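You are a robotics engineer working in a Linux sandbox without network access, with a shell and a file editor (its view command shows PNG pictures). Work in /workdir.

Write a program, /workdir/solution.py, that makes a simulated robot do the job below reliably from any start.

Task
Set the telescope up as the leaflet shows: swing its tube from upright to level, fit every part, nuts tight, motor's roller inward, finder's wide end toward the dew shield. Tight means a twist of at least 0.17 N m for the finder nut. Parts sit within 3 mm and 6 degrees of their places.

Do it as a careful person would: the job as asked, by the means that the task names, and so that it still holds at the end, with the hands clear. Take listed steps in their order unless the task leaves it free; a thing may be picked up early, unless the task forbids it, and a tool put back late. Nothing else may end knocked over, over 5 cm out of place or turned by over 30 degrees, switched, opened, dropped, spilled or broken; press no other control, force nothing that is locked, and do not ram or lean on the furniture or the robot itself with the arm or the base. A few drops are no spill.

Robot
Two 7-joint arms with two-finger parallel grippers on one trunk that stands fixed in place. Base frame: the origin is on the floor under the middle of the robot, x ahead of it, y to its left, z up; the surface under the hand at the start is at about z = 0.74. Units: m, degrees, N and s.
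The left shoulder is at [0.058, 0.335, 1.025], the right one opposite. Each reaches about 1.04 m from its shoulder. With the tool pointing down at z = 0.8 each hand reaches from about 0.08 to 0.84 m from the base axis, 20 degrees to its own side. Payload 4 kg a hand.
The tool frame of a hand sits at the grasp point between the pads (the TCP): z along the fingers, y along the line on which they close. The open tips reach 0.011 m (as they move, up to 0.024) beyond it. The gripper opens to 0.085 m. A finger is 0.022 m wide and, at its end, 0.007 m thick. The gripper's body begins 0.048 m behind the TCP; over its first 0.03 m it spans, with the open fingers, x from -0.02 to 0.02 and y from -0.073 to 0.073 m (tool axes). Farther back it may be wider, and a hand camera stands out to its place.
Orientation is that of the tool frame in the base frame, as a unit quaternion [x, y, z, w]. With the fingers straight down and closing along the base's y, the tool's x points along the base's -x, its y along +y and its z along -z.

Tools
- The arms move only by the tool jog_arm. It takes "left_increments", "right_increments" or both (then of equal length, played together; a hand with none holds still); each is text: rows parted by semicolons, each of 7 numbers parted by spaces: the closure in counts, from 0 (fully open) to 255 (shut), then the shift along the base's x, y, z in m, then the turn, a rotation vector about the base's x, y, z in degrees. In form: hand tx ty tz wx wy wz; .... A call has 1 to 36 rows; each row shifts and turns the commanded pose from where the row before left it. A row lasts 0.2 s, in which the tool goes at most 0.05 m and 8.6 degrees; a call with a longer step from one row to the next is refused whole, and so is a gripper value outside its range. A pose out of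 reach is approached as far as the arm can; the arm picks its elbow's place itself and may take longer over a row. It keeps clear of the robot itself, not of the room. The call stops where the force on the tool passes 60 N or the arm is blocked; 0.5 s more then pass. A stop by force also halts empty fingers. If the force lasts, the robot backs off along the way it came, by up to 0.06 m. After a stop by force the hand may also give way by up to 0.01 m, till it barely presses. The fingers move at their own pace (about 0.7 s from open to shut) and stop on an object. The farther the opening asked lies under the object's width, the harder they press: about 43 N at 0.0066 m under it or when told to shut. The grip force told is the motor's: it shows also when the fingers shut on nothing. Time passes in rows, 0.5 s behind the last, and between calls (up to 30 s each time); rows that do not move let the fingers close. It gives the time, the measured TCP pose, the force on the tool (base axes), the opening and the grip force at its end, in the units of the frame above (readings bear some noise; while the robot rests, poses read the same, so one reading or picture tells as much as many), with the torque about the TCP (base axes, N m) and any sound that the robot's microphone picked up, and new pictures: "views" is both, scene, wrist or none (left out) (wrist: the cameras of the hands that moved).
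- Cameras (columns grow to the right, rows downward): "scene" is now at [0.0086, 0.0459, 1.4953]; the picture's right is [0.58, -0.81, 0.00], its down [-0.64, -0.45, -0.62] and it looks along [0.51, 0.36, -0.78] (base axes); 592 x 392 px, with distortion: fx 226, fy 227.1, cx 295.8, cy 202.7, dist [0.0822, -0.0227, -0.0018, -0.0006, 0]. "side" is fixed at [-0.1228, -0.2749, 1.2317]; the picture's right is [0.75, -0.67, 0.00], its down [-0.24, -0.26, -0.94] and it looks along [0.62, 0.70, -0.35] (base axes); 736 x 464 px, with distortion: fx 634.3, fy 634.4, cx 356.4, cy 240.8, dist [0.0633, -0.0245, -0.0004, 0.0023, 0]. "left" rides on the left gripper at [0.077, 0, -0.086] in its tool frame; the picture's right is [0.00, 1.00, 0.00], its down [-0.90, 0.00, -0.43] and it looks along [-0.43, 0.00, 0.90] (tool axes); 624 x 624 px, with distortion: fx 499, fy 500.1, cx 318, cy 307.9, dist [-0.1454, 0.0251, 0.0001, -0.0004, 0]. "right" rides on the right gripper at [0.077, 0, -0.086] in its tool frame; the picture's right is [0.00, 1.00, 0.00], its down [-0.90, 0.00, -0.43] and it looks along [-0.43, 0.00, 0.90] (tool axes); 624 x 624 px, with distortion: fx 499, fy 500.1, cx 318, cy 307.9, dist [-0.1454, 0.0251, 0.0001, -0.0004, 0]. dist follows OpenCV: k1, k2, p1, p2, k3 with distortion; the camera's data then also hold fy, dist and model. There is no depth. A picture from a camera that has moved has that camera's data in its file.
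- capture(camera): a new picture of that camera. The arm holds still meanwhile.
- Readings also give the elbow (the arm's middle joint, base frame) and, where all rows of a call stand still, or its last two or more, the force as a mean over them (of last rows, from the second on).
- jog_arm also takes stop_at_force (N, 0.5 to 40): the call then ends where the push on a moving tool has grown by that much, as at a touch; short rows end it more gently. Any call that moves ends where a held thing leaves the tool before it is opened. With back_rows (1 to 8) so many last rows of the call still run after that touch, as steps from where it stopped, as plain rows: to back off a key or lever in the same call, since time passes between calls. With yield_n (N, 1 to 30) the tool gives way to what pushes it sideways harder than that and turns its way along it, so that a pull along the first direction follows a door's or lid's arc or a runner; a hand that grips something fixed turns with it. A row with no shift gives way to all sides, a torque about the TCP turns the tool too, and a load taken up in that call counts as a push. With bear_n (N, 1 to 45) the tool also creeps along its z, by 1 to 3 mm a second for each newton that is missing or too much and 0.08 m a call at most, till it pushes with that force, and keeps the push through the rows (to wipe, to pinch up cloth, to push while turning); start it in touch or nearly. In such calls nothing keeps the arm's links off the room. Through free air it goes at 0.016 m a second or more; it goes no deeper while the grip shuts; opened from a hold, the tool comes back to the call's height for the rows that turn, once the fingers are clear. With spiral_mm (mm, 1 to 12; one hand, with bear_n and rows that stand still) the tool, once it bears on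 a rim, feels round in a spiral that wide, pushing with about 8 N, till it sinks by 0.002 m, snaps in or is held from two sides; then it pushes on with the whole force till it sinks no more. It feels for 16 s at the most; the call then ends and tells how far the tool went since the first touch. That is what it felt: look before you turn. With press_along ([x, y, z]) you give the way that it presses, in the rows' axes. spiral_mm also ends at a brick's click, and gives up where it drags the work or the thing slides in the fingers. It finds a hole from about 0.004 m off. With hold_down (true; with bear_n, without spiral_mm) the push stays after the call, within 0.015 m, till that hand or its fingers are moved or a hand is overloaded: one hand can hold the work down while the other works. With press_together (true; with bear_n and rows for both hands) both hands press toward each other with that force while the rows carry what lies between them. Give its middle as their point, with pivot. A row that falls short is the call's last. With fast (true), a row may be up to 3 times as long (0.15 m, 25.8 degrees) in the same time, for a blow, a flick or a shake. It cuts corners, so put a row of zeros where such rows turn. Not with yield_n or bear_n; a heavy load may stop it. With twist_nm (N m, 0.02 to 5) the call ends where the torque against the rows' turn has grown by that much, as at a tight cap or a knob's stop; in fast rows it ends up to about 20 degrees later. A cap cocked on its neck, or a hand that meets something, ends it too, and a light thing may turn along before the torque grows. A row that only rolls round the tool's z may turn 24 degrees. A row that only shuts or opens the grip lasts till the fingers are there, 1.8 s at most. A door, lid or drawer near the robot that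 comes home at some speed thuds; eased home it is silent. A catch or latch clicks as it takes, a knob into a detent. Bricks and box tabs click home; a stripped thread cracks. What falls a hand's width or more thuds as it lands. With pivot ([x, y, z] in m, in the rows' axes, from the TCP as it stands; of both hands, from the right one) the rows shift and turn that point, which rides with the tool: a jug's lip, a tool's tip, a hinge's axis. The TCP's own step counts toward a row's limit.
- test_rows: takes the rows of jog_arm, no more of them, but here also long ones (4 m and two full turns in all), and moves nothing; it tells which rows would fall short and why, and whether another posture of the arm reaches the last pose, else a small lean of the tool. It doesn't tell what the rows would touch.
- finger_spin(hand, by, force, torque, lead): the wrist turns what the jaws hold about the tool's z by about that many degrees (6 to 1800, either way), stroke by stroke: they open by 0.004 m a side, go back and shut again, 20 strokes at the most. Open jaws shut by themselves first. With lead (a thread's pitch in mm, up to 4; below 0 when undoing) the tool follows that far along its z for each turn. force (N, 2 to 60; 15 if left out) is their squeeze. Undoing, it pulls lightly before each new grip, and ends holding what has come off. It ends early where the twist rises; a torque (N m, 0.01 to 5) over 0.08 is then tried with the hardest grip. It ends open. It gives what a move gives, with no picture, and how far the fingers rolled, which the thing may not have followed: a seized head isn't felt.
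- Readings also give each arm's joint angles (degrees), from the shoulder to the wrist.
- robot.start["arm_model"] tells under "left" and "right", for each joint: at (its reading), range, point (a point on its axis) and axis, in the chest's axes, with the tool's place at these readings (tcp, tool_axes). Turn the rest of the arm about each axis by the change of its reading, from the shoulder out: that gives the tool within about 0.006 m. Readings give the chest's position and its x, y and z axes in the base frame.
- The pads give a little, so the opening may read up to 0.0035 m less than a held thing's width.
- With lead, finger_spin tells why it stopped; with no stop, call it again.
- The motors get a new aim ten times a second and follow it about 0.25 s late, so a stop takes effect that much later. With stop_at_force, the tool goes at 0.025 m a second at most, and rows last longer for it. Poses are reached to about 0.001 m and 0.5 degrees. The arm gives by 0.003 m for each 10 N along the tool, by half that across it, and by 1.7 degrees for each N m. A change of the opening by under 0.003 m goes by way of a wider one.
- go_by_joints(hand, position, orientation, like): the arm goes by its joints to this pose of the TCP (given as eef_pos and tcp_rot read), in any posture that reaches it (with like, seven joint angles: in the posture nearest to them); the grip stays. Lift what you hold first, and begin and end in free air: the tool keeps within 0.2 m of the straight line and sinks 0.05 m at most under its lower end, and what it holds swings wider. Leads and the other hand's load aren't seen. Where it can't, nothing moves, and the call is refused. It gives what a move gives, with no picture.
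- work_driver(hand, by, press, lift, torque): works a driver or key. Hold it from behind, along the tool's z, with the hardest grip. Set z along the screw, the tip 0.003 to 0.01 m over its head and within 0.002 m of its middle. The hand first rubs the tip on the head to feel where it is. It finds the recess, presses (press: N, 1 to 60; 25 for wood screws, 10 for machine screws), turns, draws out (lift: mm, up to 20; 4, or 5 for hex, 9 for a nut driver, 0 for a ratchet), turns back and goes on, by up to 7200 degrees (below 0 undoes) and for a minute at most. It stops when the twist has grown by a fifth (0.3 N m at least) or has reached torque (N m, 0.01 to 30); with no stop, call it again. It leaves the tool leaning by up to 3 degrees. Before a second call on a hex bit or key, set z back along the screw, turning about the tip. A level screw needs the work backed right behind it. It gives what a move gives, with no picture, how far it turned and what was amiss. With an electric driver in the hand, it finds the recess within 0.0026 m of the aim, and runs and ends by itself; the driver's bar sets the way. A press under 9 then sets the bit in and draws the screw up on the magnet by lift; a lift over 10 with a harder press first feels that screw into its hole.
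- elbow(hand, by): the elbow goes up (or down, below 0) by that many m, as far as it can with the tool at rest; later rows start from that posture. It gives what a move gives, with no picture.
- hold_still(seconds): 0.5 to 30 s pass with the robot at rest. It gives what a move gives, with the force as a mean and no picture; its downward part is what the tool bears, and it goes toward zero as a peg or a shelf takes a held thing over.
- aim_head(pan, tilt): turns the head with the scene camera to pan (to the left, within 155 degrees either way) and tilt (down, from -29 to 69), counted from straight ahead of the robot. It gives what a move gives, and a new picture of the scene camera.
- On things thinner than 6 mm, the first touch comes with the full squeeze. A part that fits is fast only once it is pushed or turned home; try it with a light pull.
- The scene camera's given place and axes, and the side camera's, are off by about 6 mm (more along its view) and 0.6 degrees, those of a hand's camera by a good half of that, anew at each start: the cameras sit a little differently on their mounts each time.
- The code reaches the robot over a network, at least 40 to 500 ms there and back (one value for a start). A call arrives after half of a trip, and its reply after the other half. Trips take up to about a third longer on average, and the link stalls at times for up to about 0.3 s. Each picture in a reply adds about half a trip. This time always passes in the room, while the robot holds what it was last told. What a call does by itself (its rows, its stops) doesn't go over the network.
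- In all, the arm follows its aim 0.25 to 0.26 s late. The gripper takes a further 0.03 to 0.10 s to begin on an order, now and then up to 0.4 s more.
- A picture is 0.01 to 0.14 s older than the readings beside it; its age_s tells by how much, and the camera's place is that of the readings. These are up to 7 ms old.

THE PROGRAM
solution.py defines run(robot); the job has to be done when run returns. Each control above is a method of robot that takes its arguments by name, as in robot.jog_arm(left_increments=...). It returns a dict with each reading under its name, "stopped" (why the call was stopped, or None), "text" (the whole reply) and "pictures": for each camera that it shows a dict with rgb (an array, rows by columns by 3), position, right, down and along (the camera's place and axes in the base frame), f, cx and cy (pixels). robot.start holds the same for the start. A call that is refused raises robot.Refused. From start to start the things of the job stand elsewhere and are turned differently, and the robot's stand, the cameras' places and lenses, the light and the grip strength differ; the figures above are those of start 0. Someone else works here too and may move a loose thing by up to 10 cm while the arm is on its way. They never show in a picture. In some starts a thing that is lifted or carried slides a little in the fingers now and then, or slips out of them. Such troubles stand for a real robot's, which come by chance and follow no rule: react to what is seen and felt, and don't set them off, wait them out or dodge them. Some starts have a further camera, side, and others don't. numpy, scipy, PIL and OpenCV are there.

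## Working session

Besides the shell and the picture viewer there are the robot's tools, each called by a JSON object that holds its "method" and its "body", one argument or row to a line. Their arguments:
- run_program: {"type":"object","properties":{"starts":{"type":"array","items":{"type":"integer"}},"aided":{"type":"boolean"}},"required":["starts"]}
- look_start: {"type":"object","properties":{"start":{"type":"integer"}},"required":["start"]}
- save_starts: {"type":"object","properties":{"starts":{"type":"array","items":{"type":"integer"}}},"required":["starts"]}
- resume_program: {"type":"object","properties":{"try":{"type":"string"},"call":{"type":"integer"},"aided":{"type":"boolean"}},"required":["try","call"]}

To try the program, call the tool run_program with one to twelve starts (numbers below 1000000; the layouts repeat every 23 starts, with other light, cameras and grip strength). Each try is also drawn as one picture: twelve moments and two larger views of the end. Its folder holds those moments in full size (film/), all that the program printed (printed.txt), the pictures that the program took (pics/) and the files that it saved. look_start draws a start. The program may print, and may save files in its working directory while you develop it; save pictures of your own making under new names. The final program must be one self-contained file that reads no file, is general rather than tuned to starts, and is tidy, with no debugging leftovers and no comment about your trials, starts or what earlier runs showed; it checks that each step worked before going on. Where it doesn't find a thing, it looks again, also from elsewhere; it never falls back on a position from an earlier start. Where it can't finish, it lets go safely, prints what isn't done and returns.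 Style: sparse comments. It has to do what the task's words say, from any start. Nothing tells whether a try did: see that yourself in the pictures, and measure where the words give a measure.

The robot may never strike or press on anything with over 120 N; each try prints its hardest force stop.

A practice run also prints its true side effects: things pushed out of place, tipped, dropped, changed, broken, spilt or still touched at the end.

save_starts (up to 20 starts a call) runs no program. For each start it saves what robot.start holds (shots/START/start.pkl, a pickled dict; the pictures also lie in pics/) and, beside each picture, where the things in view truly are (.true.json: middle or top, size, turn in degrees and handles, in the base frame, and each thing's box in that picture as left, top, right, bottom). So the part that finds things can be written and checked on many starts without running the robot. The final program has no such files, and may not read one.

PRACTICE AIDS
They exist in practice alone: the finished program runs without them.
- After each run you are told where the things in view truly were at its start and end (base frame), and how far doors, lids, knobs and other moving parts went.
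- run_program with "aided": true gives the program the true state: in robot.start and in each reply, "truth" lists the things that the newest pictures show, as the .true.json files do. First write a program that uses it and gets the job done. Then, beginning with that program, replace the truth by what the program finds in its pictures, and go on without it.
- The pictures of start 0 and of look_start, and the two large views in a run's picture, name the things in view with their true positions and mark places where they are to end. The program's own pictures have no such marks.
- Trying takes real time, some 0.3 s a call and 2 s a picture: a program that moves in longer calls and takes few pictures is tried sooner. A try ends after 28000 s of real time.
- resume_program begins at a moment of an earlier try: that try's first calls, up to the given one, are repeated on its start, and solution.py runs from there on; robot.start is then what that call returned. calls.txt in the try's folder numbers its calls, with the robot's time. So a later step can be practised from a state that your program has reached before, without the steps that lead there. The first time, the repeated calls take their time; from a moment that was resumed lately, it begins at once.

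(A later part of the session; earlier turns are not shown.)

```bash
cd /workdir && wc -l src/*.py && ls dev runs | head -80
```

```text
  246 src/a_geom.py
  112 src/b_model.py
  159 src/c_view.py
  175 src/e_arm.py
  161 src/f_scene.py
  115 src/g_plan.py
  190 src/h_find.py
   44 src/i_big.py
   84 src/k_robot.py
  163 src/m_ways.py
  158 src/n_seek.py
  195 src/p_hands.py
  165 src/r_job.py
 1967 total
dev:
base0.py
build.py
bundle.pkl
bundle.py
bundle2.pkl
cal.pkl
calib.py
ed.py
fake.py
feat.py
fit2.py
fit3.py
fit_parts.py
fit_stand.py
found_0.pkl
found_1.pkl
found_11.pkl
found_14.pkl
found_15.pkl
found_17.pkl
found_18.pkl
found_19.pkl
found_22.pkl
found_3.pkl
found_6.pkl
found_7.pkl
found_8.pkl
found_9.pkl
gmm.py
label.py
lay.py
lg.sh
lib.py
log.py
meas.py
mont.py
pix.pkl
run_aid.py
run_survey.py
run_x.py
stand.pkl
stand2.pkl
t_big.py
t_find.py
t_maps.py
t_ways.py
tab.py

runs:
002_start1
004_start0
005_start0
006_start0
007_start0
007_start7
008_start0
009_start1
009_start11
009_start14
009_start15
009_start17
009_start18
009_start19
009_start22
009_start3
009_start6
009_start8
009_start9
010_start16
011_start39
012_start39
013_start39
014_start39
015_start39
016_start39
017_start39
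018_start16
018_start2
019_start16
```

```bash
cd /workdir && cat src/r_job.py
```

```text
# ---------------------------------------------------------------- the job

INSPECTION = [((20, -70, 150), 0.33, (-0.7, -0.5, 1)), ((20, 70, 150), 0.33, (-0.7, 0.5, 1))]


class Job(Handler):
    def swing_tube(self):
        """Swings the tube to level and sees that it is."""
        scene = self.scene
        for _ in range(5):
            try:
                self.turn_tube() if scene.swing < 75 else self.press_tube()
            except Trouble as trouble:
                log('TROUBLE', trouble); dump(f'T{self.arm.reading["time_s"]:.0f}')  #DEV
                print(f'Trying again: {trouble}.')
            self.check_stand()
            if scene.swing > 88.5:
                return
        raise Trouble('the tube is not level')

    def turn_tube(self):
        scene, arm = self.scene, self.arm
        way = way_to_swing(self.kinematics, scene)
        if way is None:
            raise Trouble('the tube is out of reach')
        in_tube = inv(scene.tube) @ way.pose
        log('swing', way.cost, in_tube[:3, 2], in_tube[:3, 1])  #DEV
        self.go_before(way)
        if not self.study_stand([arm.view()]):
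            self.check_stand()
            self.go_before(way_to_swing(self.kinematics, scene) or way)
        self.move([backed(scene.tube @ in_tube, 0.06)])
        self.move([scene.tube @ in_tube], stop_at_force=6)
        arm.set_grip(SHUT)
        log('  shut', arm.width * 1000, arm.force)  #DEV
        for swing in [*np.arange(scene.swing + 10, 84, 10), 88, 93] if abs(arm.width - CELL_WIDTH) < 5 * MM else ():
            stopped = arm.follow([tube_pose(scene.stand, (swing + scene.swing) / 2) @ in_tube, tube_pose(scene.stand, swing) @ in_tube],
                                 rest=2, stop_at_force=12)
            turned = (inv(scene.stand) @ arm.tool @ inv(in_tube))[:3, 1]
            scene.move_stand(scene.stand, min(90, 90 + np.degrees(np.arctan2(turned[2], turned[1]))))
            if stopped:
                break
        self.let_go(way.opening)

    def press_tube(self):
        """Presses the tube's front end down to its stop."""
        way = way_to_press(self.kinematics, self.scene)
        if way is None:
            raise Trouble('the tube is out of reach')
        log('press', self.scene.swing)  #DEV
        self.go_before(way)
        self.feel([way.pose], pace=0.004, stop_at_force=10)
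        self.scene.move_stand(self.scene.stand, 90)
        self.move([way.before], pace=0.02)

    def fit_part(self, part):
        """Gets the part into its seat, from wherever it is or comes to lie."""
        for _ in range(16):
            try:
                if not self.held:
                    if part.lost or part.pose is None:
                        self.seek(part)
                        if part.same_pose(part.pose, self.scene.seat(part), 5 * MM, 12) and self.is_seated(part, part.rise):
                            return
                    self.fetch(part)
                if not self.put_in():
                    self.set_down()
                elif self.is_seated(part, part.rise):
                    return
            except Lost:
                raise
            except Trouble as trouble:
                log('TROUBLE', trouble); dump(f'T{self.arm.reading["time_s"]:.0f}')  #DEV
                print(f'Trying again: {trouble}.')
                if isinstance(trouble, Dropped) and self.is_near_seat(part) and self.is_seated(part, part.rise):
                    return
        raise Trouble(f'the {part.name} would not go into its place')

    def is_near_seat(self, part):
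        return np.linalg.norm(self.arm.tool[:3, 3] - self.scene.seat(part)[:3, 3]) < 0.13

    def tighten(self, nut):
        arm, scene = self.arm, self.scene
        for attempt in range(3):
            way = way_to_spin(self.kinematics, scene, nut)
            if way is None:
                break
            self.go_before(way)
            T = backed(way.pose, (scene.seat(nut)[:3, 3] - nut.pose[:3, 3]) @ scene.way_in(nut))
            self.feel([T], stop_at_force=5)
            self.steer(T)
            if attempt:
                arm.call('finger_spin', hand='left', by=-400, lead=-PITCH, force=40)
            rolled, tight = 0, None
            while not tight and rolled < 3600:
                tight = arm.call('finger_spin', hand='left', by=1800, lead=PITCH, force=25, torque=TWIST)
                rolled += max(100, float(arm.reading.get('fingers rolled', 0)))
                log('  spin', mmdeg(difference(arm.tool, way.pose))[:3], said(arm))  #DEV
            arm.call('finger_spin', hand='left', by=150, lead=PITCH, force=60, torque=TWIST)
            log('  last spin', mmdeg(difference(arm.tool, way.pose))[:3], said(arm))  #DEV
            self.let_go(way.opening)
            if self.is_seated(nut, 0, 1.6 * MM):
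                return
        raise Trouble('a finder nut is not tight')

    def inspect(self):
        """Looks the telescope over; parts that are found elsewhere are no longer taken as fitted."""
        scene, views = self.scene, self.look_round(INSPECTION + CLOSE_UPS)
        if not self.study_stand(views, 5):
            self.check_stand()
        for part in scene.parts:
            looks = nearest_looks(scene.looks(views, part), apply(part.pose, part.shape.points).max(0) * Z + part.middle * [1, 1, 0], 0.004)
            found = looks and Sighting(looks, part.shape, part.pose, 3)
            log('inspect', part.name, len(looks), *((found.paint, found.edges) if found else ()))  #DEV
            if not (found and found.likely) and not self.is_seated(part):
                part.fitted, part.lost = False, True

    def assemble(self):
        scene = self.scene
        for _ in range(3):
            for part in scene.parts:
                if part.shape is MOTOR and scene.swing < 88.5:
                    self.swing_tube()
                if not part.fitted:
                    self.fit_part(part)
                    part.fitted = True
                    if part.shape is NUT:
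                        part.fitted = False
                        self.tighten(part)
                        part.fitted = True
                    log(part.name, 'fitted', level=1)  #DEV
            self.inspect()
            if not self.undone():
                return

    def undone(self):
        return ['tube to level'] * int(self.scene.swing < 88.5) + [part.name for part in self.scene.parts if not part.fitted]

    def stand_clear(self):
        """Empties the hand and takes it away from the telescope."""
        try:
            if self.held:
                self.set_down()
        except Trouble as trouble:
            print(f'Could not set it down: {trouble}.')
        try:
            if self.scene.stand is not None:
                self.look_round([((-120, 0, 0), 0.58, (-0.3, 0, 1))])
        except Trouble as trouble:
            print(f'Could not move clear: {trouble}.')


def run(robot):
    job = Job(robot)
    CLOCK[0] = job.arm; JOB[0] = job  #DEV
    try:
        job.make_room()
        job.survey()
        job.assemble()
    except Trouble as trouble:
        print(f'Stopped: {trouble}.')
    job.stand_clear()
    print('Not done: ' + ', '.join(job.undone()) + '.' if job.undone() else 'The telescope is set up.')
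```

```bash
cd /workdir && cat src/g_plan.py src/k_robot.py src/m_ways.py
```

```text
# ---------------------------------------------------------------- planning

class Body:
    """The arm as balls, with its fingers at some opening and perhaps a load (shape, pose in the tool)."""

    def __init__(self, kinematics, width, load=None):
        self.kinematics = kinematics
        _, self.points, self.radii = hand_at(int(round(np.clip(width, 0, 0.085) / MM)))
        if load:
            self.points = np.vstack([self.points, apply(load[1], load[0].points)])
            self.radii = np.r_[self.radii, np.zeros(len(load[0].points))]

    def gap(self, T, obstacles, q=None, cap=0.04):
        P = apply(T, self.points)
        for shape, pose in obstacles:
            cap = shape.clearance(pose, P, self.radii, cap)
        return cap if q is None else self.link_gap(q, obstacles, cap)

    def link_gap(self, q, obstacles, cap=0.04):
        joints = self.kinematics.chain(q[None])[0][0]
        P = np.vstack([np.linspace(joints[2], joints[3], 4), np.linspace(joints[3], joints[5], 10)])
        for shape, pose in obstacles:
            if shape is not TRUNK:
                cap = shape.clearance(pose, P, np.full(len(P), 0.055), cap)
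        return cap


def joint_line(a, b, step):
    return np.linspace(a, b, 2 + int(np.abs(b - a).max() / step))


def route(body, start, goal, obstacles, clutter):
    """Legs (posture, whether the tool goes straight) that keep clear of obstacles and above the clutter, or None."""
    kinematics = body.kinematics
    ends = kinematics.chain(np.array([start, goal]))[2]
    groups = [(group, margin, np.array([body.gap(T, group, q) for T, q in zip(ends, (start, goal))]))
              for group, margin in ((obstacles, 0.028), (clutter, 0.0))]

    def clear(a, b):
        Q = np.unique(joint_line(a, b, 0.035), axis=0)
        tools = kinematics.chain(Q)[2]
        for i in np.argsort(np.arange(len(Q)) % 6, kind='stable'):
            away = np.array([np.linalg.norm(difference(tools[i], T) * [1, 1, 1, 0.05, 0.05, 0.05]) for T in ends])
            if any(body.gap(tools[i], group, Q[i]) < min(margin, (gaps - 2 * MM + 0.5 * away).min())
                   for group, margin, gaps in groups):
                return False
        return True

    def clear_straight(end, q):
        T, needed = kinematics.chain(q[None])[2][0], min(groups[0][2][end] - 2.5 * MM, 8 * MM)
        line = np.linspace(ends[end], T, 2 + int(np.linalg.norm(T[:3, 3] - ends[end][:3, 3]) / 0.01))
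        return all(body.gap(pose, obstacles, cap=0.01) > needed for pose in line)

    nodes, straight = [start, goal], {}
    for end, q in enumerate((start, goal, (start + goal) / 2)):
        for posture, shifted in postures_above(kinematics, q):
            if clear(posture, posture):
                if shifted and end < 2:
                    straight[(end, len(nodes))] = straight[(len(nodes), end)] = end, posture
                nodes.append(posture)
    nodes, checked = np.array(nodes), set()
    lengths = np.abs(nodes[:, None] - nodes).max(2) + 0.3 * np.linalg.norm(nodes[:, None] - nodes, axis=2) + 0.4
    for leg in straight:
        lengths[leg] *= 0.4
    while len(checked) < 200:
        previous, path = dijkstra(lengths, indices=1, return_predecessors=True)[1], [0]
        if previous[0] < 0:
            break
        while path[-1] != 1:
            path.append(previous[path[-1]])
        legs = list(zip(path, path[1:]))
        for leg in [leg for leg in legs if leg not in checked]:
            checked.add(leg)
            if not (clear_straight(*straight[leg]) if leg in straight else clear(*nodes[list(leg)])):
                lengths[leg] = lengths[leg[::-1]] = 0
                break
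        else:
            return [(q, (a, b) in straight) for a, b in legs
                    for q in ([nodes[b]] if (a, b) in straight else straight_legs(kinematics, nodes[a], nodes[b]))]
    return None


def postures_above(kinematics, q):
    """Postures higher than q or farther back, and whether the tool is merely shifted in them."""
    T = kinematics.chain(q[None])[2][0]
    inward, back = unit((kinematics.shoulder - T[:3, 3]) * [1, 1, 0]), -T[:3, 2]
    moves = [0.06 * Z, 0.14 * Z, 0.24 * Z, 0.07 * back, 0.14 * back, 0.1 * (Z + inward), 0.2 * (Z + 0.6 * inward),
             0.06 * Z - 0.1 * X]
    lifts = ((0.15, 0), (0.3, 0.15), (0.3, -0.1), (0.5, 0.3), (0.5, 0), (0.75, 0.45), (0.75, 0.1), (1.0, 0.5))
    shifted = [kinematics.near(moved(T, move), q) for move in moves]
    raised = [np.clip(q + [0, -lean, 0, fold, 0, lean - fold, 0], *kinematics.limits.T) for lean, fold in lifts]
    return [(posture, True) for posture in shifted if posture is not None] + [(posture, False) for posture in raised]


def straight_legs(kinematics, a, b):
    """Postures from a to b between which the tool neither bows far out nor sags."""
    P = kinematics.chain(np.linspace(a, b, 11))[2][:, :3, 3]
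    bow = np.linalg.norm(P - np.linspace(P[0], P[-1], 11), axis=1).max()
    if bow < 0.13 and P[:, 2].min() > P[[0, -1], 2].min() - 0.025:
        return [b]
    return straight_legs(kinematics, a, (a + b) / 2) + straight_legs(kinematics, (a + b) / 2, b)


def viewpoints(camera, shoulder, target, distance, toward):
    """(cost, tool pose) from which the hand camera looks at the target from about this direction."""
    outward = unit((target - shoulder) * [1, 1, 0])
    directions = [toward] + [turn(Z, swing) @ turn(np.cross(outward, Z), lean) @ Z
                             for lean in (15, 30, 45) for swing in range(0, 360, 45)] + [Z]
    for direction, roll, farther in itertools.product(directions, (0, -45, 45, -90, 90, 180), (1, 1.15, 1.3)):
        along = -unit(direction)
        right = unit(np.cross(turn(Z, roll) @ -outward, along))
        pose = frame(np.column_stack([right, np.cross(along, right), along]), target - along * distance * farther)
        yield angle_between(direction, toward) / 15 + abs(roll) / 180 + 5 * (farther - 1), pose @ inv(camera)


# ---------------------------------------------------------------- moving and looking

class Mover:
    def __init__(self, robot):
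        self.arm, self.scene = Arm(robot), Scene()
        self.kinematics = self.arm.kinematics
        self.held = None

    def body(self, width=None):
        load = self.held and (self.held.part.shape, self.held.pose)
        return Body(self.kinematics, self.arm.width if width is None else width, load)

    def make_room(self):
        """Raises both hands and swings the right arm out of the way."""
        reading = self.arm.reading
        left, right = np.array(reading['left_eef_pos']), np.array(reading['right_eef_pos'])
        self.arm.call('jog_arm', **{f'{side}_increments': ';'.join([f'0 0 0 {max(0, 1.19 - p[2]) / 8:.5f} 0 0 0'] * 8)
                                    for side, p in (('left', left), ('right', right))})
        out = right - self.kinematics.shoulder * [1, -1, 1]
        step = (-25 - np.degrees(np.arctan2(out[1], out[0]))) / 20
        path = np.array([turn(Z, step * i) @ out for i in range(21)])
        rows = [f'0 {dx:.5f} {dy:.5f} 0 0 0 {step:.3f}' for dx, dy, _ in np.diff(path, axis=0)]
        if self.arm.call('jog_arm', right_increments=';'.join(rows)):
            raise Trouble('the right arm could not be moved aside')

    def path_to(self, q):
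        clutter = [(CLUTTER, shift(550, 400, 1070) if self.scene.ground is None else self.scene.ground)]
        return route(self.body(), self.arm.joints, q, self.scene.obstacles(self.held and self.held.part), clutter)

    def travel(self, T, q, path=None):
        """Goes through free air to the pose T, in the posture q."""
        path = path or self.path_to(q)
        if path is None:
            raise Trouble('there is no free way')
        poses = self.kinematics.chain(np.array([posture for posture, _ in path]))[2]
        for (posture, straight), pose in zip(path, [*poses[:-1], T]):
            stopped = self.arm.follow([pose], pace=0.025) if straight else self.arm.swing_to(pose, posture)
            self.check_load()
            if stopped or not close(pose, self.arm.tool, 0.01, 3):
                raise Trouble(f'the arm did not get through: {stopped}')
            if np.abs(self.arm.joints - posture).max() > 0.4: log('drift', np.degrees(posture), np.degrees(self.arm.joints - posture))  #DEV

    def check_load(self):
        if self.held and self.arm.width < self.held.width - 6 * MM:
            part, self.held = self.held.part, None
            part.pose, part.lost = self.scene.laid(part.shape, np.eye(3), self.arm.tool[:3, 3]), True
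            raise Dropped(f'the {part.name} slipped out of the fingers')

    def move(self, poses, **options):
        stopped = self.feel(poses, **options)
        if stopped:
            raise Trouble(f'the arm was stopped: {stopped}')

    def feel(self, poses, **options):
        """Like move, but returns why it was stopped."""
        stopped = self.arm.follow(poses, **options)
        self.check_load()
        return stopped

    def look_at(self, target, distance, toward=Z, without=None):
        """Takes a picture of the target from the best place within reach; None if there is none."""
        obstacles, blockers, body = self.scene.obstacles(self.held and self.held.part), self.scene.things(without), self.body(None if self.held else 0.085)
        places = sorted(viewpoints(self.arm.camera, self.kinematics.shoulder, target, distance, toward), key=lambda c: c[0])
        ranked = []
        for cost, T in places:
            if ranked and cost > min(c for c, _, _ in ranked) + 0.6:
                break
            eye = (T @ self.arm.camera)[:3, 3]
            ray = unit(target - eye)[None]
            if any(shape.cast(pose, eye, ray)[0][0] < np.linalg.norm(target - eye) - 0.03 for shape, pose in blockers):
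                continue
            for q in self.kinematics.postures(T)[:1]:
                if body.gap(T, obstacles, q) > 0.028:
                    ranked.append((cost + self.kinematics.strain(q) + 0.15 * np.abs(q - self.arm.joints).max(), T, q))
        for _, T, q in sorted(ranked, key=lambda c: c[0])[:4]:
            path = self.path_to(q)
            if path:
                self.travel(T, q, path)
                if not self.held and self.arm.grip:
                    self.arm.set_grip(0)
                return self.arm.view()
        return None


# ---------------------------------------------------------------- ways to take and to put a part

BACK, LIFT, HOVER = 0.085, 0.06, 0.03


class Way:
    """A way for the tool to a pose: from the pose `before`, which it reaches in the posture `joints`."""

    def __init__(self, cost, pose, before, joints, opening):
        self.cost, self.pose, self.before, self.joints, self.opening = cost, pose, before, joints, opening


def backed(T, distance):
    return moved(T, -distance * T[:3, 2])


def lean_of(T):
    return angle_between(T[:3, 2], -Z)


def cheapest(ways):
    return min(filter(None, ways), key=lambda way: way.cost, default=None)


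def passage(kinematics, poses, obstacles, body):
    """(strain, first posture) of the easiest way to pass through the poses, or None."""
    for first in kinematics.postures(poses[0])[:3]:
        Q = [first]
        for T in poses[1:]:
            Q.append(kinematics.near(T, Q[-1]))
            if Q[-1] is None:
                break
        else:
            if all(body.link_gap(q, obstacles) > 0.02 for q in Q[::2]):
                return kinematics.strain(np.array(Q)).max(), first
    return None


def least_gap(stops, obstacles, needed):
    gap = 8 * MM
    for body, T in stops:
        gap = body.gap(T, obstacles, cap=gap)
        if gap < needed:
            break
    return gap


def way_to_take(kinematics, scene, part, T, width):
    """The way to close the fingers on the part at the tool pose T, or None."""
    if lean_of(T) > 64 or abs(T[2, 1]) > 0.72:
        return None
    obstacles, shut = scene.obstacles(part), Body(kinematics, width)
    for spare, cost in ((0.024, 0), (0.012, 0.5)):
        opening = min(width + spare, 0.085)
        body = Body(kinematics, opening)
        stops = [(shut, T), (body, T), (body, backed(T, 0.025)), (body, backed(T, 0.055)), (body, backed(T, BACK)),
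                 (shut, moved(T, LIFT * Z))]
        gap = least_gap(stops, obstacles, 1.5 * MM)
        if gap > 1.5 * MM and least_gap(stops[1:3], [(part.shape, part.pose)], 2 * MM) > 2 * MM:
            found = passage(kinematics, [backed(T, BACK), T, moved(T, LIFT * Z)], obstacles, body)
            cost += (lean_of(T) / 40) ** 2 + 2 * abs(T[2, 1]) + 1 - gap / (8 * MM)
            cost += 1.5 * sum(close(T, failed, 0.02, 25) for failed in part.failed)
            return found and Way(cost + found[0], T, backed(T, BACK), found[1], opening)
    return None


def way_to_put(kinematics, scene, part, goal, hold, width, way, entry, needed=1.5 * MM):
    """The way to bring the part, held at `hold` in the tool, along `way` to the goal and to leave it; or None."""
    T = goal @ inv(hold)
    if lean_of(T) > 64:
        return None
    obstacles, before = scene.obstacles(part), moved(T, -way * (entry + HOVER))
    shut, body = Body(kinematics, width), Body(kinematics, width + 0.010)
    stops = [(shut, T), (body, T), (shut, moved(T, -way * entry)), (body, backed(T, 0.03)), (body, backed(T, BACK)),
             (Body(kinematics, width, (part.shape, hold)), before)]
    gap = least_gap(stops, obstacles, needed)
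    found = gap > needed and passage(kinematics, [before, T, backed(T, BACK)], obstacles, body)
    return found and Way(found[0] + 1 - gap / (8 * MM), T, before, found[1], width + 0.010) or None


def way_to_seat(kinematics, scene, part, hold, width, needed=1.5 * MM):
    seat, way = scene.seat(part), scene.way_in(part)
    return cheapest(way_to_put(kinematics, scene, part, seat @ T, hold, width, way, part.entry, needed) for T in part.turns)


def free_spots(scene, part, near, count):
    """Level places on the board or the table with room round them, the best first."""
    P = apply(scene.ground, level_grid((-170, 200), (-480, 480), 0)[::4, ::4].reshape(-1, 3))
    P[:, 2] = scene.floor(P)
    room = np.full(len(P), 0.11 + part.shape.reach)
    for shape, T in scene.things(part) + [(CRADLES, scene.ground)]:
        room = np.minimum(room, cKDTree(apply(T, shape.points)[:, :2]).query(P[:, :2])[0])
    cost, spots = np.linalg.norm(P - near, axis=1) - 4 * room, []
    for i in np.argsort(cost):
        if (len(spots) < count and room[i] > part.shape.reach + 0.025 and P[i, 2] < scene.ground[2, 3] + MM
                and scene.slope_near(P[i], part.shape.reach + 0.012) is None
                and all(np.linalg.norm(P[i] - spot) > 0.07 for spot in spots)):
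            spots.append(P[i])
    return spots


def way_to_rest(kinematics, scene, part, hold, width, rests, needed=1.5 * MM):
    """The way to set the held part down on a free spot, in the first of the rests that the hold allows."""
    for rest in rests:
        tool = lambda R: rest @ R @ hold[:3, :3].T
        own = max((T[:3, :3] for T in part.turns), key=lambda R: -tool(R)[2, 2] - abs(tool(R)[2, 1]))
        for spot in free_spots(scene, part, part.middle, 4) if lean_of(tool(own)) < 64 else ():
            goals = [scene.laid(part.shape, T[:3, :3] @ rest @ own, spot) for T in turns_about(Z, 12)]
            way = cheapest(way_to_put(kinematics, scene, part, goal, hold, width, -Z, 0, needed) for goal in goals)
            if way:
                return way
    return None


def best_grip(kinematics, scene, part, onward):
    """(grip, way to take the part) that costs least together with the way onward(grip); None if there is none."""
    best, least = None, np.inf
    for grip in part.grips:
        if grip.cost + 0.25 > least:
            break
        take = cheapest(way_to_take(kinematics, scene, part, part.pose @ T @ grip.pose, grip.width) for T in part.turns)
        put = take and grip.cost + take.cost < least and onward(grip)
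        if put and grip.cost + take.cost + put.cost < least:
            best, least = (grip, take), grip.cost + take.cost + put.cost
    return best


def way_to_swing(kinematics, scene):
    """The way to grip the tube's front end from which the hand can follow it down to level."""
    width, ways = CELL_WIDTH, []
    obstacles = [thing for thing in scene.obstacles() if thing[0] is not TUBE]
    shut, body = Body(kinematics, width), Body(kinematics, width + 0.024)
    tubes = [tube_pose(scene.stand, swing) for swing in np.linspace(scene.swing, 90, 7)]
    for roll, pitch in itertools.product(range(0, 360, 15), (-75, -60, -45, -30, 30, 45, 60, 75)):
        across = turn(Y, roll) @ X
        grip = Grip((0, -142, 0), across, turn(across, pitch) @ Y, width / MM, 0).pose
        arc = [tube @ grip for tube in tubes]
        poses = [backed(arc[0], 0.06)] + arc + [backed(arc[-1], 0.06)]
        if max(map(lean_of, arc)) < 85 and body.gap(grip, [(TUBE, np.eye(4))]) > 3 * MM and shut.gap(grip, [(TUBE, np.eye(4))]) > -2 * MM:
            found = passage(kinematics, poses, obstacles, body)
            if found and least_gap([(body, T) for T in poses], obstacles, 7 * MM) > 7 * MM:
                ways.append(Way(found[0] + (max(map(lean_of, arc)) / 60) ** 2, arc[0], poses[0], found[1], width + 0.024))
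    return cheapest(ways)


def way_to_press(kinematics, scene):
    """The way for the shut fingers down through the top of the tube's front end to where it is when level."""
    body, obstacles, ways = Body(kinematics, 0), scene.obstacles(), []
    for T in turns_about(Z, 8):
        tips = T @ Grip((0, 0, 0), Y, -Z, 0, past=0).pose
        before, pose = scene.tube @ shift(0, -145, 50) @ tips, tube_pose(scene.stand, 90) @ shift(0, -145, 17) @ tips
        found = body.gap(before, obstacles) > 0.01 and passage(kinematics, [before, pose], obstacles, body)
        ways.append(found and Way(found[0], pose, before, found[1], 0))
    return cheapest(ways)


def way_to_spin(kinematics, scene, nut):
    """The way to hold the nut on its stud with the tool's z along the stud."""
    hold = inv(Grip((0, 0, 13), Y, -Z, 25).pose)
    return cheapest(way_to_put(kinematics, scene, nut, scene.seat(nut) @ T, hold, 25 * MM, scene.way_in(nut), nut.entry)
                    for T in turns_about(Z, 4))
```

```bash
cd /workdir && cat src/p_hands.py src/n_seek.py
```

```text
# ---------------------------------------------------------------- taking and putting

SHUT = 255


class Held:
    def __init__(self, part, pose, width):
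        self.part, self.pose, self.width = part, pose, width


class Handler(Seeker):
    def go_before(self, way):
        """Goes with empty fingers to where the way begins."""
        if way.opening < self.arm.width:
            self.arm.set_grip(closure(way.opening))
        self.travel(way.before, way.joints)
        if self.arm.grip != closure(way.opening):
            self.arm.set_grip(closure(way.opening))

    def fetch(self, part):
        """Picks the part up with a grip that can seat it, or else with one that can lay it down handier."""
        kinematics, scene = self.kinematics, self.scene
        onwards = [lambda grip: way_to_seat(kinematics, scene, part, inv(grip.pose), grip.width),
                   lambda grip: way_to_rest(kinematics, scene, part, inv(grip.pose), grip.width, part.rests[:1]),
                   lambda grip: way_to_rest(kinematics, scene, part, inv(grip.pose), grip.width, part.rests[1:])]
        best = next(filter(None, (best_grip(kinematics, scene, part, onward) for onward in onwards)), None)
        if best is None:
            part.lost = True
            raise Trouble(f'there is no way to grip the {part.name}')
        grip, way = best
        log('take', part.name, 'grip', grip.cost, 'way', way.cost, 'lean', lean_of(way.pose), 'q', np.degrees(way.joints))  #DEV
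        in_part = inv(part.pose) @ way.pose
        self.go_before(way)
        self.close_in(part, in_part)
        self.grasp(part, grip.width)

    def close_in(self, part, in_part):
        """Brings the open fingers round the part."""
        planned = part.pose
        part.lost = not self.confirm(part)
        if part.lost or not part.same_pose(planned, part.pose, 6 * MM, 12):
            raise Trouble(f'the {part.name} lies elsewhere now')
        planned, T = part.pose, part.pose @ in_part
        self.move([backed(T, BACK)])
        touched = self.feel([T], stop_at_force=5)
        if touched and np.linalg.norm(self.arm.tool[:3, 3] - T[:3, 3]) < 2.5 * MM:
            touched, T = None, self.arm.tool
        if touched or not self.confirm(part) or not part.same_pose(planned, part.pose, 5 * MM, 12):
            log('  not at the part', touched)  #DEV
            part.failed.append(T)
            part.lost = True
            self.move([backed(self.arm.aim, BACK)], pace=0.02)
            raise Trouble(f'the fingers did not get round the {part.name}')
        sideways = ((part.pose @ in_part)[:3, 3] - T[:3, 3]) * [1, 1, 0]
        if np.linalg.norm(sideways) > 0.7 * MM:
            self.feel([moved(T, sideways)], stop_at_force=5)

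    def grasp(self, part, width):
        arm, scene = self.arm, self.scene
        T, part.handled = arm.aim, True
        arm.set_grip(SHUT)
        log('  shut', arm.width * 1000, 'of', width * 1000, 'force', arm.force)  #DEV
        if -5 * MM < arm.width - width < 3 * MM:
            self.held = Held(part, inv(T) @ part.pose, arm.width)
            in_seat = part.same_pose(part.pose, scene.seat(part), part.entry + 8 * MM, 20)
            away = -scene.way_in(part) if in_seat else Z
            if not self.feel([moved(arm.aim, (0.012 + in_seat * part.entry) * away)], stop_at_force=12):
                self.move([moved(arm.aim, (LIFT - 0.012) * Z)], pace=0.02)
                return self.study_hold(arm.view())
        part.failed.append(T)
        part.lost = True
        self.let_go(width + 0.016)
        raise Trouble(f'the {part.name} could not be lifted')

    def let_go(self, opening):
        if self.held:
            self.held.part.pose, self.held = self.arm.tool @ self.held.pose, None
        self.arm.set_grip(closure(opening))
        T = backed(self.arm.aim, BACK)
        self.move([backed(self.arm.aim, 0.03)], stop_at_force=8)
        self.move([T], pace=0.03)

    def study_hold(self, view):
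        """Finds from the picture how the part sits in the fingers, where it may have slid."""
        held, tool = self.held, view.tool
        shape, looks = held.part.shape, self.scene.looks([view], held.part)

        def seen(dx, dz, pitch, play):
            T = tool @ shift(dx, 0, dz) @ frame(turn(Y, pitch)) @ held.pose
            spread = [play * MM, 0.6 * MM, play * MM, 0.02, 0.04 * play, 0.02]
            return Sighting(looks, shape, refined([view], shape, T, spread, (12, 8, 5, 3, 2, 1.5), looks[0].things, tool[:3, :3]), 2)

        still = seen(0, 0, 0, 0.7)
        slid = max((seen(*start, 4) for start in ((0, 0, 0), (0, 7, 0), (0, -7, 0), (7, 0, 0), (-7, 0, 0), (0, 4, 16), (0, 4, -16))),
                   key=lambda s: s.score)
        found = slid if slid.score > still.score + 0.1 else still
        log('  hold', mmdeg(difference(inv(tool) @ found.pose, held.pose)), 'still', still.paint, still.edges, 'slid', slid.paint, slid.edges, 'SLID' * (found is slid))  #DEV
        held.pose = inv(tool) @ found.pose

    def bring(self, way):
        """Carries the held part to where the way begins and looks at it; False if it has slid too far for this way."""
        planned = self.held.pose
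        self.travel(way.before, way.joints)
        view = self.arm.view()
        self.study_hold(view)
        return close(planned, self.held.pose, 3 * MM, 4) and view

    def set_down(self):
        """Lays the held part on a free spot, upright if the grip allows."""
        part = self.held.part
        for _ in range(4):
            way = way_to_rest(self.kinematics, self.scene, part, self.held.pose, self.held.width + MM, part.rests, -MM)
            if way is None:
                break
            goal = way.pose @ self.held.pose
            log('set down', part.name, goal[:3, 3] * 1000, angle_between(goal[:3, 2], Z), 'lean', lean_of(way.pose)); dump(f'S{self.arm.reading["time_s"]:.0f}')  #DEV
            if self.bring(way):
                T = goal @ inv(self.held.pose)
                self.move([moved(T, 0.015 * Z)], pace=0.02)
                self.feel([moved(T, -6 * MM * Z)], pace=0.003, stop_at_force=3.5)
                self.let_go(way.opening)
                part.lost = not self.confirm(part)
                return
        raise Trouble(f'there is no place to set the {part.name} down')

    def steer(self, T):
        """Takes out what the tool falls short of T, as far as small steps do."""
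        for _ in range(2):
            error = T[:3, 3] - self.arm.tool[:3, 3]
            log('  steer', error * 1000, level=2)  #DEV
            if np.linalg.norm(error) < 0.7 * MM:
                break
            self.feel([moved(self.arm.aim, 0.7 * error)], stop_at_force=5)

    def put_in(self):
        """Seats the held part and lets go of it; False if that does not work with this grip."""
        part, scene, stand_checked, pushes = self.held.part, self.scene, False, 0
        for _ in range(7):
            way = way_to_seat(self.kinematics, scene, part, self.held.pose, self.held.width + MM, -MM)
            if way is None or pushes == 3:
                break
            own = inv(scene.seat(part)) @ way.pose @ self.held.pose
            before = lambda gap: moved(scene.seat(part) @ own @ inv(self.held.pose), -scene.way_in(part) * gap)
            view = self.bring(way)
            if not view:
                continue
            if not self.study_stand([view]) and not stand_checked:
                self.check_stand()
                stand_checked = True
                continue
            self.move([before(part.entry + 0.012)], pace=0.02)
            views = [view, self.arm.view()]
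            self.study_hold(views[1])
            self.study_stand(views)
            self.feel([before(part.entry + 0.003)], stop_at_force=5)
            self.steer(before(part.entry + 0.003))
            pushes += 1
            if self.push_in(lambda: before(part.rise), pushes):
                self.let_go(way.opening)
                return True
            self.feel([moved(self.arm.aim, -scene.way_in(part) * (part.entry + 0.02))], stop_at_force=12)
        return False

    def push_in(self, goal, round_number):
        """Pushes the held part home, feeling round for the opening where it catches; whether it got there."""
        arm, part = self.arm, self.held.part
        inward, start = self.scene.way_in(part), arm.aim
        lacking = lambda: (goal()[:3, 3] - arm.tool[:3, 3]) @ inward

        def push(force):
            self.feel([moved(arm.aim, inward * (lacking() + 6 * MM))], pace=0.003, stop_at_force=force)
            log('  push', force, 'lacking', lacking() * 1000, 'force', arm.force, 'off', mmdeg(difference(arm.tool, goal())))  #DEV
            return lacking() < 2.3 * MM

        # More than about 5 N on its rear end swings the tube back.
        gentle = part.on_tube and part.seat[1, 3] > 0.1
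        if push(3.5) or push(4.5 if gentle else 7):
            return True
        self.study_hold(arm.view())
        if lacking() < 2.3 * MM:
            return True
        if not gentle:
            arm.call('jog_arm', left_increments=';'.join([f'{SHUT} 0 0 0 0 0 0'] * 4), bear_n=6, spiral_mm=1.5 + 1.5 * round_number,
                     press_along=inward.tolist())
            log('  spiral: lacking', lacking() * 1000, 'force', arm.force, said(arm)[60:])  #DEV
            self.check_load()
            return push(4.5)
        for T in turns_about(inward, 3 + 3 * round_number):
            self.feel([moved(arm.aim, -inward * (part.entry + 3 * MM - lacking())), moved(start, T[:3, :3] @ X * 1.3 * MM * round_number)],
                      stop_at_force=8)
            if push(4.5):
                return True
        return False


# ---------------------------------------------------------------- keeping track of things

TABLE = 0.74
OVERVIEWS = ((0.52, 0.48), (0.52, 0.22), (0.5, 0.74), (0.5, -0.02))
# What to look at: a point in the stand's frame in mm, the distance, and the direction to the camera.
TILES = [((x, y, 0), 0.45, Z) for x, y in ((-110, -340), (130, -330), (130, -100), (130, 100), (130, 360), (-110, 330),
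                                           (-110, 110), (-110, -110))]
SIDES = [((-30, -50, 50), 0.33, (-0.4, -0.6, 1)), ((-20, 50, 90), 0.33, (-0.45, 0.7, 1))]
CLOSE_UPS = [((-48, 110, 20), 0.22, (-0.6, 0.7, 1)), ((-48, -90, 30), 0.22, (-0.2, -0.7, 1))]
NOOKS = [((40, -110, 20), 0.3, (0, -0.9, 1)), ((40, 110, 20), 0.3, (0, 0.9, 1)), ((-30, 0, 20), 0.3, (-0.8, 0, 1)),
         ((130, 30, 0), 0.35, (0.3, -0.6, 1)), ((300, -100, 0), 0.45, Z), ((280, -400, 0), 0.45, Z), ((0, -520, 0), 0.45, Z),
         ((0, 480, 0), 0.45, Z)]


class Seeker(Mover):
    def blockers(self):
        """What may hide the stand."""
        part = self.held and self.held.part
        things = [thing for thing in self.scene.things(part) if thing[0] not in (STAND, TUBE)]
        return things + [(part.shape, self.arm.tool @ self.held.pose)] if part else things

    def look_round(self, places):
        stand = self.scene.stand
        views = [self.look_at(apply(stand, np.array(point) * MM), distance, stand[:3, :3] @ unit(toward))
                 for point, distance, toward in places]
        return [view for view in views if view]

    def locate_stand(self):
        """Looks over the table until the stand shows; returns the pictures of it."""
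        scene = self.scene
        for spot in OVERVIEWS:
            view = self.look_at(np.array([*spot, TABLE]), 0.6, unit([-0.35, -0.05, 1]))
            support, stand = find_stand(view, TABLE + BOARD_TOP * MM, scene.swing) if view else (0, None)
            log('stand found', support, stand)  #DEV
            if support > 0.5:
                scene.move_stand(stand, scene.swing)
                return [view] + self.look_round(SIDES)
        raise Trouble('the stand was not found')

    def calibrate(self, views):
        """Fits the stand and the camera's mount together."""
        scene, spread = self.scene, [0.01, 0.01, 0.005, 0.05, 2] + [0.004] * 3 + [0.008] * 3
        stand, swing, mount = fit_stand(views, scene.stand, scene.swing, spread, (8, 5, 3, 2, 1.3, 1), self.blockers())
        self.arm.mount.pose = self.arm.mount.pose @ mount
        scene.move_stand(stand, swing)
        scene.ground = stand
        log('calibrated', stand[:3, 3] * 1000, swing, mmdeg(difference(self.arm.mount.pose, np.eye(4))))  #DEV

    def survey(self):
        """Finds the stand, the leaflet and the parts."""
        scene = self.scene
        views = self.locate_stand() + self.look_round(TILES)
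        self.calibrate(views)
        scene.leaflet = find_leaflet(scene.looks(views, table_only=True), scene.ground)
        unsure = []
        for part in sorted(scene.parts, key=lambda part: PLAINNESS.index(part.paint) - part.shape.reach * (part.shape is not FINDER)):
            found = sighting(scene, part, scene.looks(views, table_only=True))
            part.pose = found and found.pose
            log('found', part.name, *((part.middle * 1000, angle_between(part.pose[:3, 2], Z), found.paint, found.edges) if found else ()))  #DEV
            if not found or found.score < 1.75 or part.pose[2, 2] < 0.997 or part.shape is MOTOR:
                unsure.append(part)
        self.calibrate(views + self.look_round(CLOSE_UPS))
        for part in unsure:
            if part.pose is None or not self.examine(part, []):
                self.seek(part)

    def study_stand(self, views, swing_spread=1):
        """Takes in small moves of the stand and the tube; False if the pictures do not show them there."""
        scene, blockers = self.scene, self.blockers()
        sigmas = (14, 9, 6, 4, 3, 2, 1.5) if swing_spread > 1 else (4, 3, 2, 1.5)
        stand, swing, _ = fit_stand(views, scene.stand, scene.swing, [2 * MM, 2 * MM, 1e-6, 0.005, swing_spread] + [1e-6] * 6,
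                                    sigmas, blockers)
        log('  stand', mmdeg(difference(stand, scene.stand))[[0, 1, 5]], 'swing', swing, 'support', stand_support(views, stand, swing, blockers, 2))  #DEV
        if stand_support(views, stand, swing, blockers, 2) < 0.48:
            return False
        change = difference(stand, scene.stand)
        size = np.linalg.norm(change[:3]) + 0.1 * abs(change[5])
        if abs(swing - scene.swing) < 1 or swing > 89:
            swing = 90 if swing > 89 else scene.swing
        scene.move_stand(nudged(scene.stand, change * size ** 2 / (size ** 2 + (0.7 * MM) ** 2)), swing)
        return True

    def check_stand(self):
        """Looks at the stand afresh, and for it if it is gone."""
        views = self.look_round(SIDES)
        if not self.study_stand(views, 5) and not self.study_stand(self.locate_stand(), 5):
            raise Trouble('the stand does not look as it should')
        self.study_stand(views)

    def close_ups(self, part, distance=0.25):
        middle = part.middle
        side = unit(np.cross(middle - self.kinematics.shoulder, Z))
        views = [self.look_at(middle, distance, unit(Z + 0.55 * s * side), part) for s in (1, -1)]
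        return [view for view in views if view]

    def examine(self, part, views):
        """Looks at the part from near by, adding to the views; False if it is not there after all."""
        near = self.close_ups(part)
        views += near
        found = sighting(self.scene, part, self.scene.looks(near or views, part), part.middle, 0.06, True)
        log('examine', part.name, len(near), *((mmdeg(difference(found.pose, part.pose)), angle_between(found.pose[:3, 2], Z), found.paint, found.edges) if found else ()))  #DEV
        if found:
            part.pose = found.pose
        return bool(found)

    def seek(self, part):
        """Looks for the part, first round where it was last and then all over the table."""
        scene, places, views = self.scene, TILES + NOOKS, []
        if part.pose is not None:
            last = apply(inv(scene.stand), part.middle) / MM * [1, 1, 0]
            places = [(last, 0.4, Z)] + sorted(places, key=lambda place: np.linalg.norm(place[0] - last))
        for place in places + SIDES:
            part.pose = None
            views += self.look_round([place])
            found = sighting(scene, part, scene.looks(views, table_only=True))
            log('seek', part.name, np.array(place[0]), *((apply(found.pose, part.shape.middle) * 1000, found.paint, found.edges) if found else ()))  #DEV
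            if found:
                part.pose = found.pose
                if self.examine(part, views):
                    part.lost = False
                    return
        part.pose = None
        raise Lost(f'the {part.name} was not found')

    def confirm(self, part):
        """Corrects the part's pose by a new picture; False if that does not show it there."""
        looks = self.scene.looks([self.arm.view()], part)
        starts = part.pose, best_matches(looks, part.shape, [part.pose], 3 * MM)[0][2]
        spread, sigmas = [4 * MM, 4 * MM, 0.5 * MM, 0.02, 0.02, 0.12], (12, 8, 5, 3, 2, 1.5)
        found = [Sighting(looks, part.shape, refined([looks[0].view], part.shape, T, spread, sigmas, looks[0].things), 2)
                 for T in starts]
        found = found[int(found[1].score > found[0].score + 0.1)]
        log('  confirm', mmdeg(difference(found.pose, part.pose)), found.paint, found.edges)  #DEV
        if found.likely:
            part.pose = found.pose
        return found.likely

    def is_seated(self, part, rise=0.0, tolerance=2.8 * MM):
        """Whether pictures show the part this far short of its seat; if not, it is noted where it is, or as lost."""
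        scene, views = self.scene, [self.arm.view()]
        inward, goal = scene.way_in(part), moved(scene.seat(part), -rise * scene.way_in(part))
        for shorts in ((0,), (0, 5 * MM, 11 * MM, 20 * MM)):
            looks = scene.looks(views, part)
            starts = [moved(goal, -short * inward) for short in shorts] + [part.pose] * (len(shorts) > 1)
            spread = [3 * MM] * 3 + [0.1 if len(shorts) > 1 else 0.04] * 3
            found = max((Sighting(looks, part.shape, refined(views, part.shape, T, spread, (8, 5, 3, 2, 1.5), looks[0].things), 2)
                         for T in starts), key=lambda s: s.score)
            log('  seated?', part.name, (apply(found.pose, part.shape.middle) - apply(goal, part.shape.middle)) * 1000, angle_between(found.pose[:3, 2], goal[:3, 2]), found.paint, found.edges)  #DEV
            if found.likely and part.sits_at(found.pose, goal, tolerance):
                part.pose = goal
                return True
            if len(shorts) == 1:
                views += self.close_ups(part)
                self.study_stand(views)
        part.pose, part.lost = (found.pose, False) if found.likely else (part.pose, True)
        return False
```

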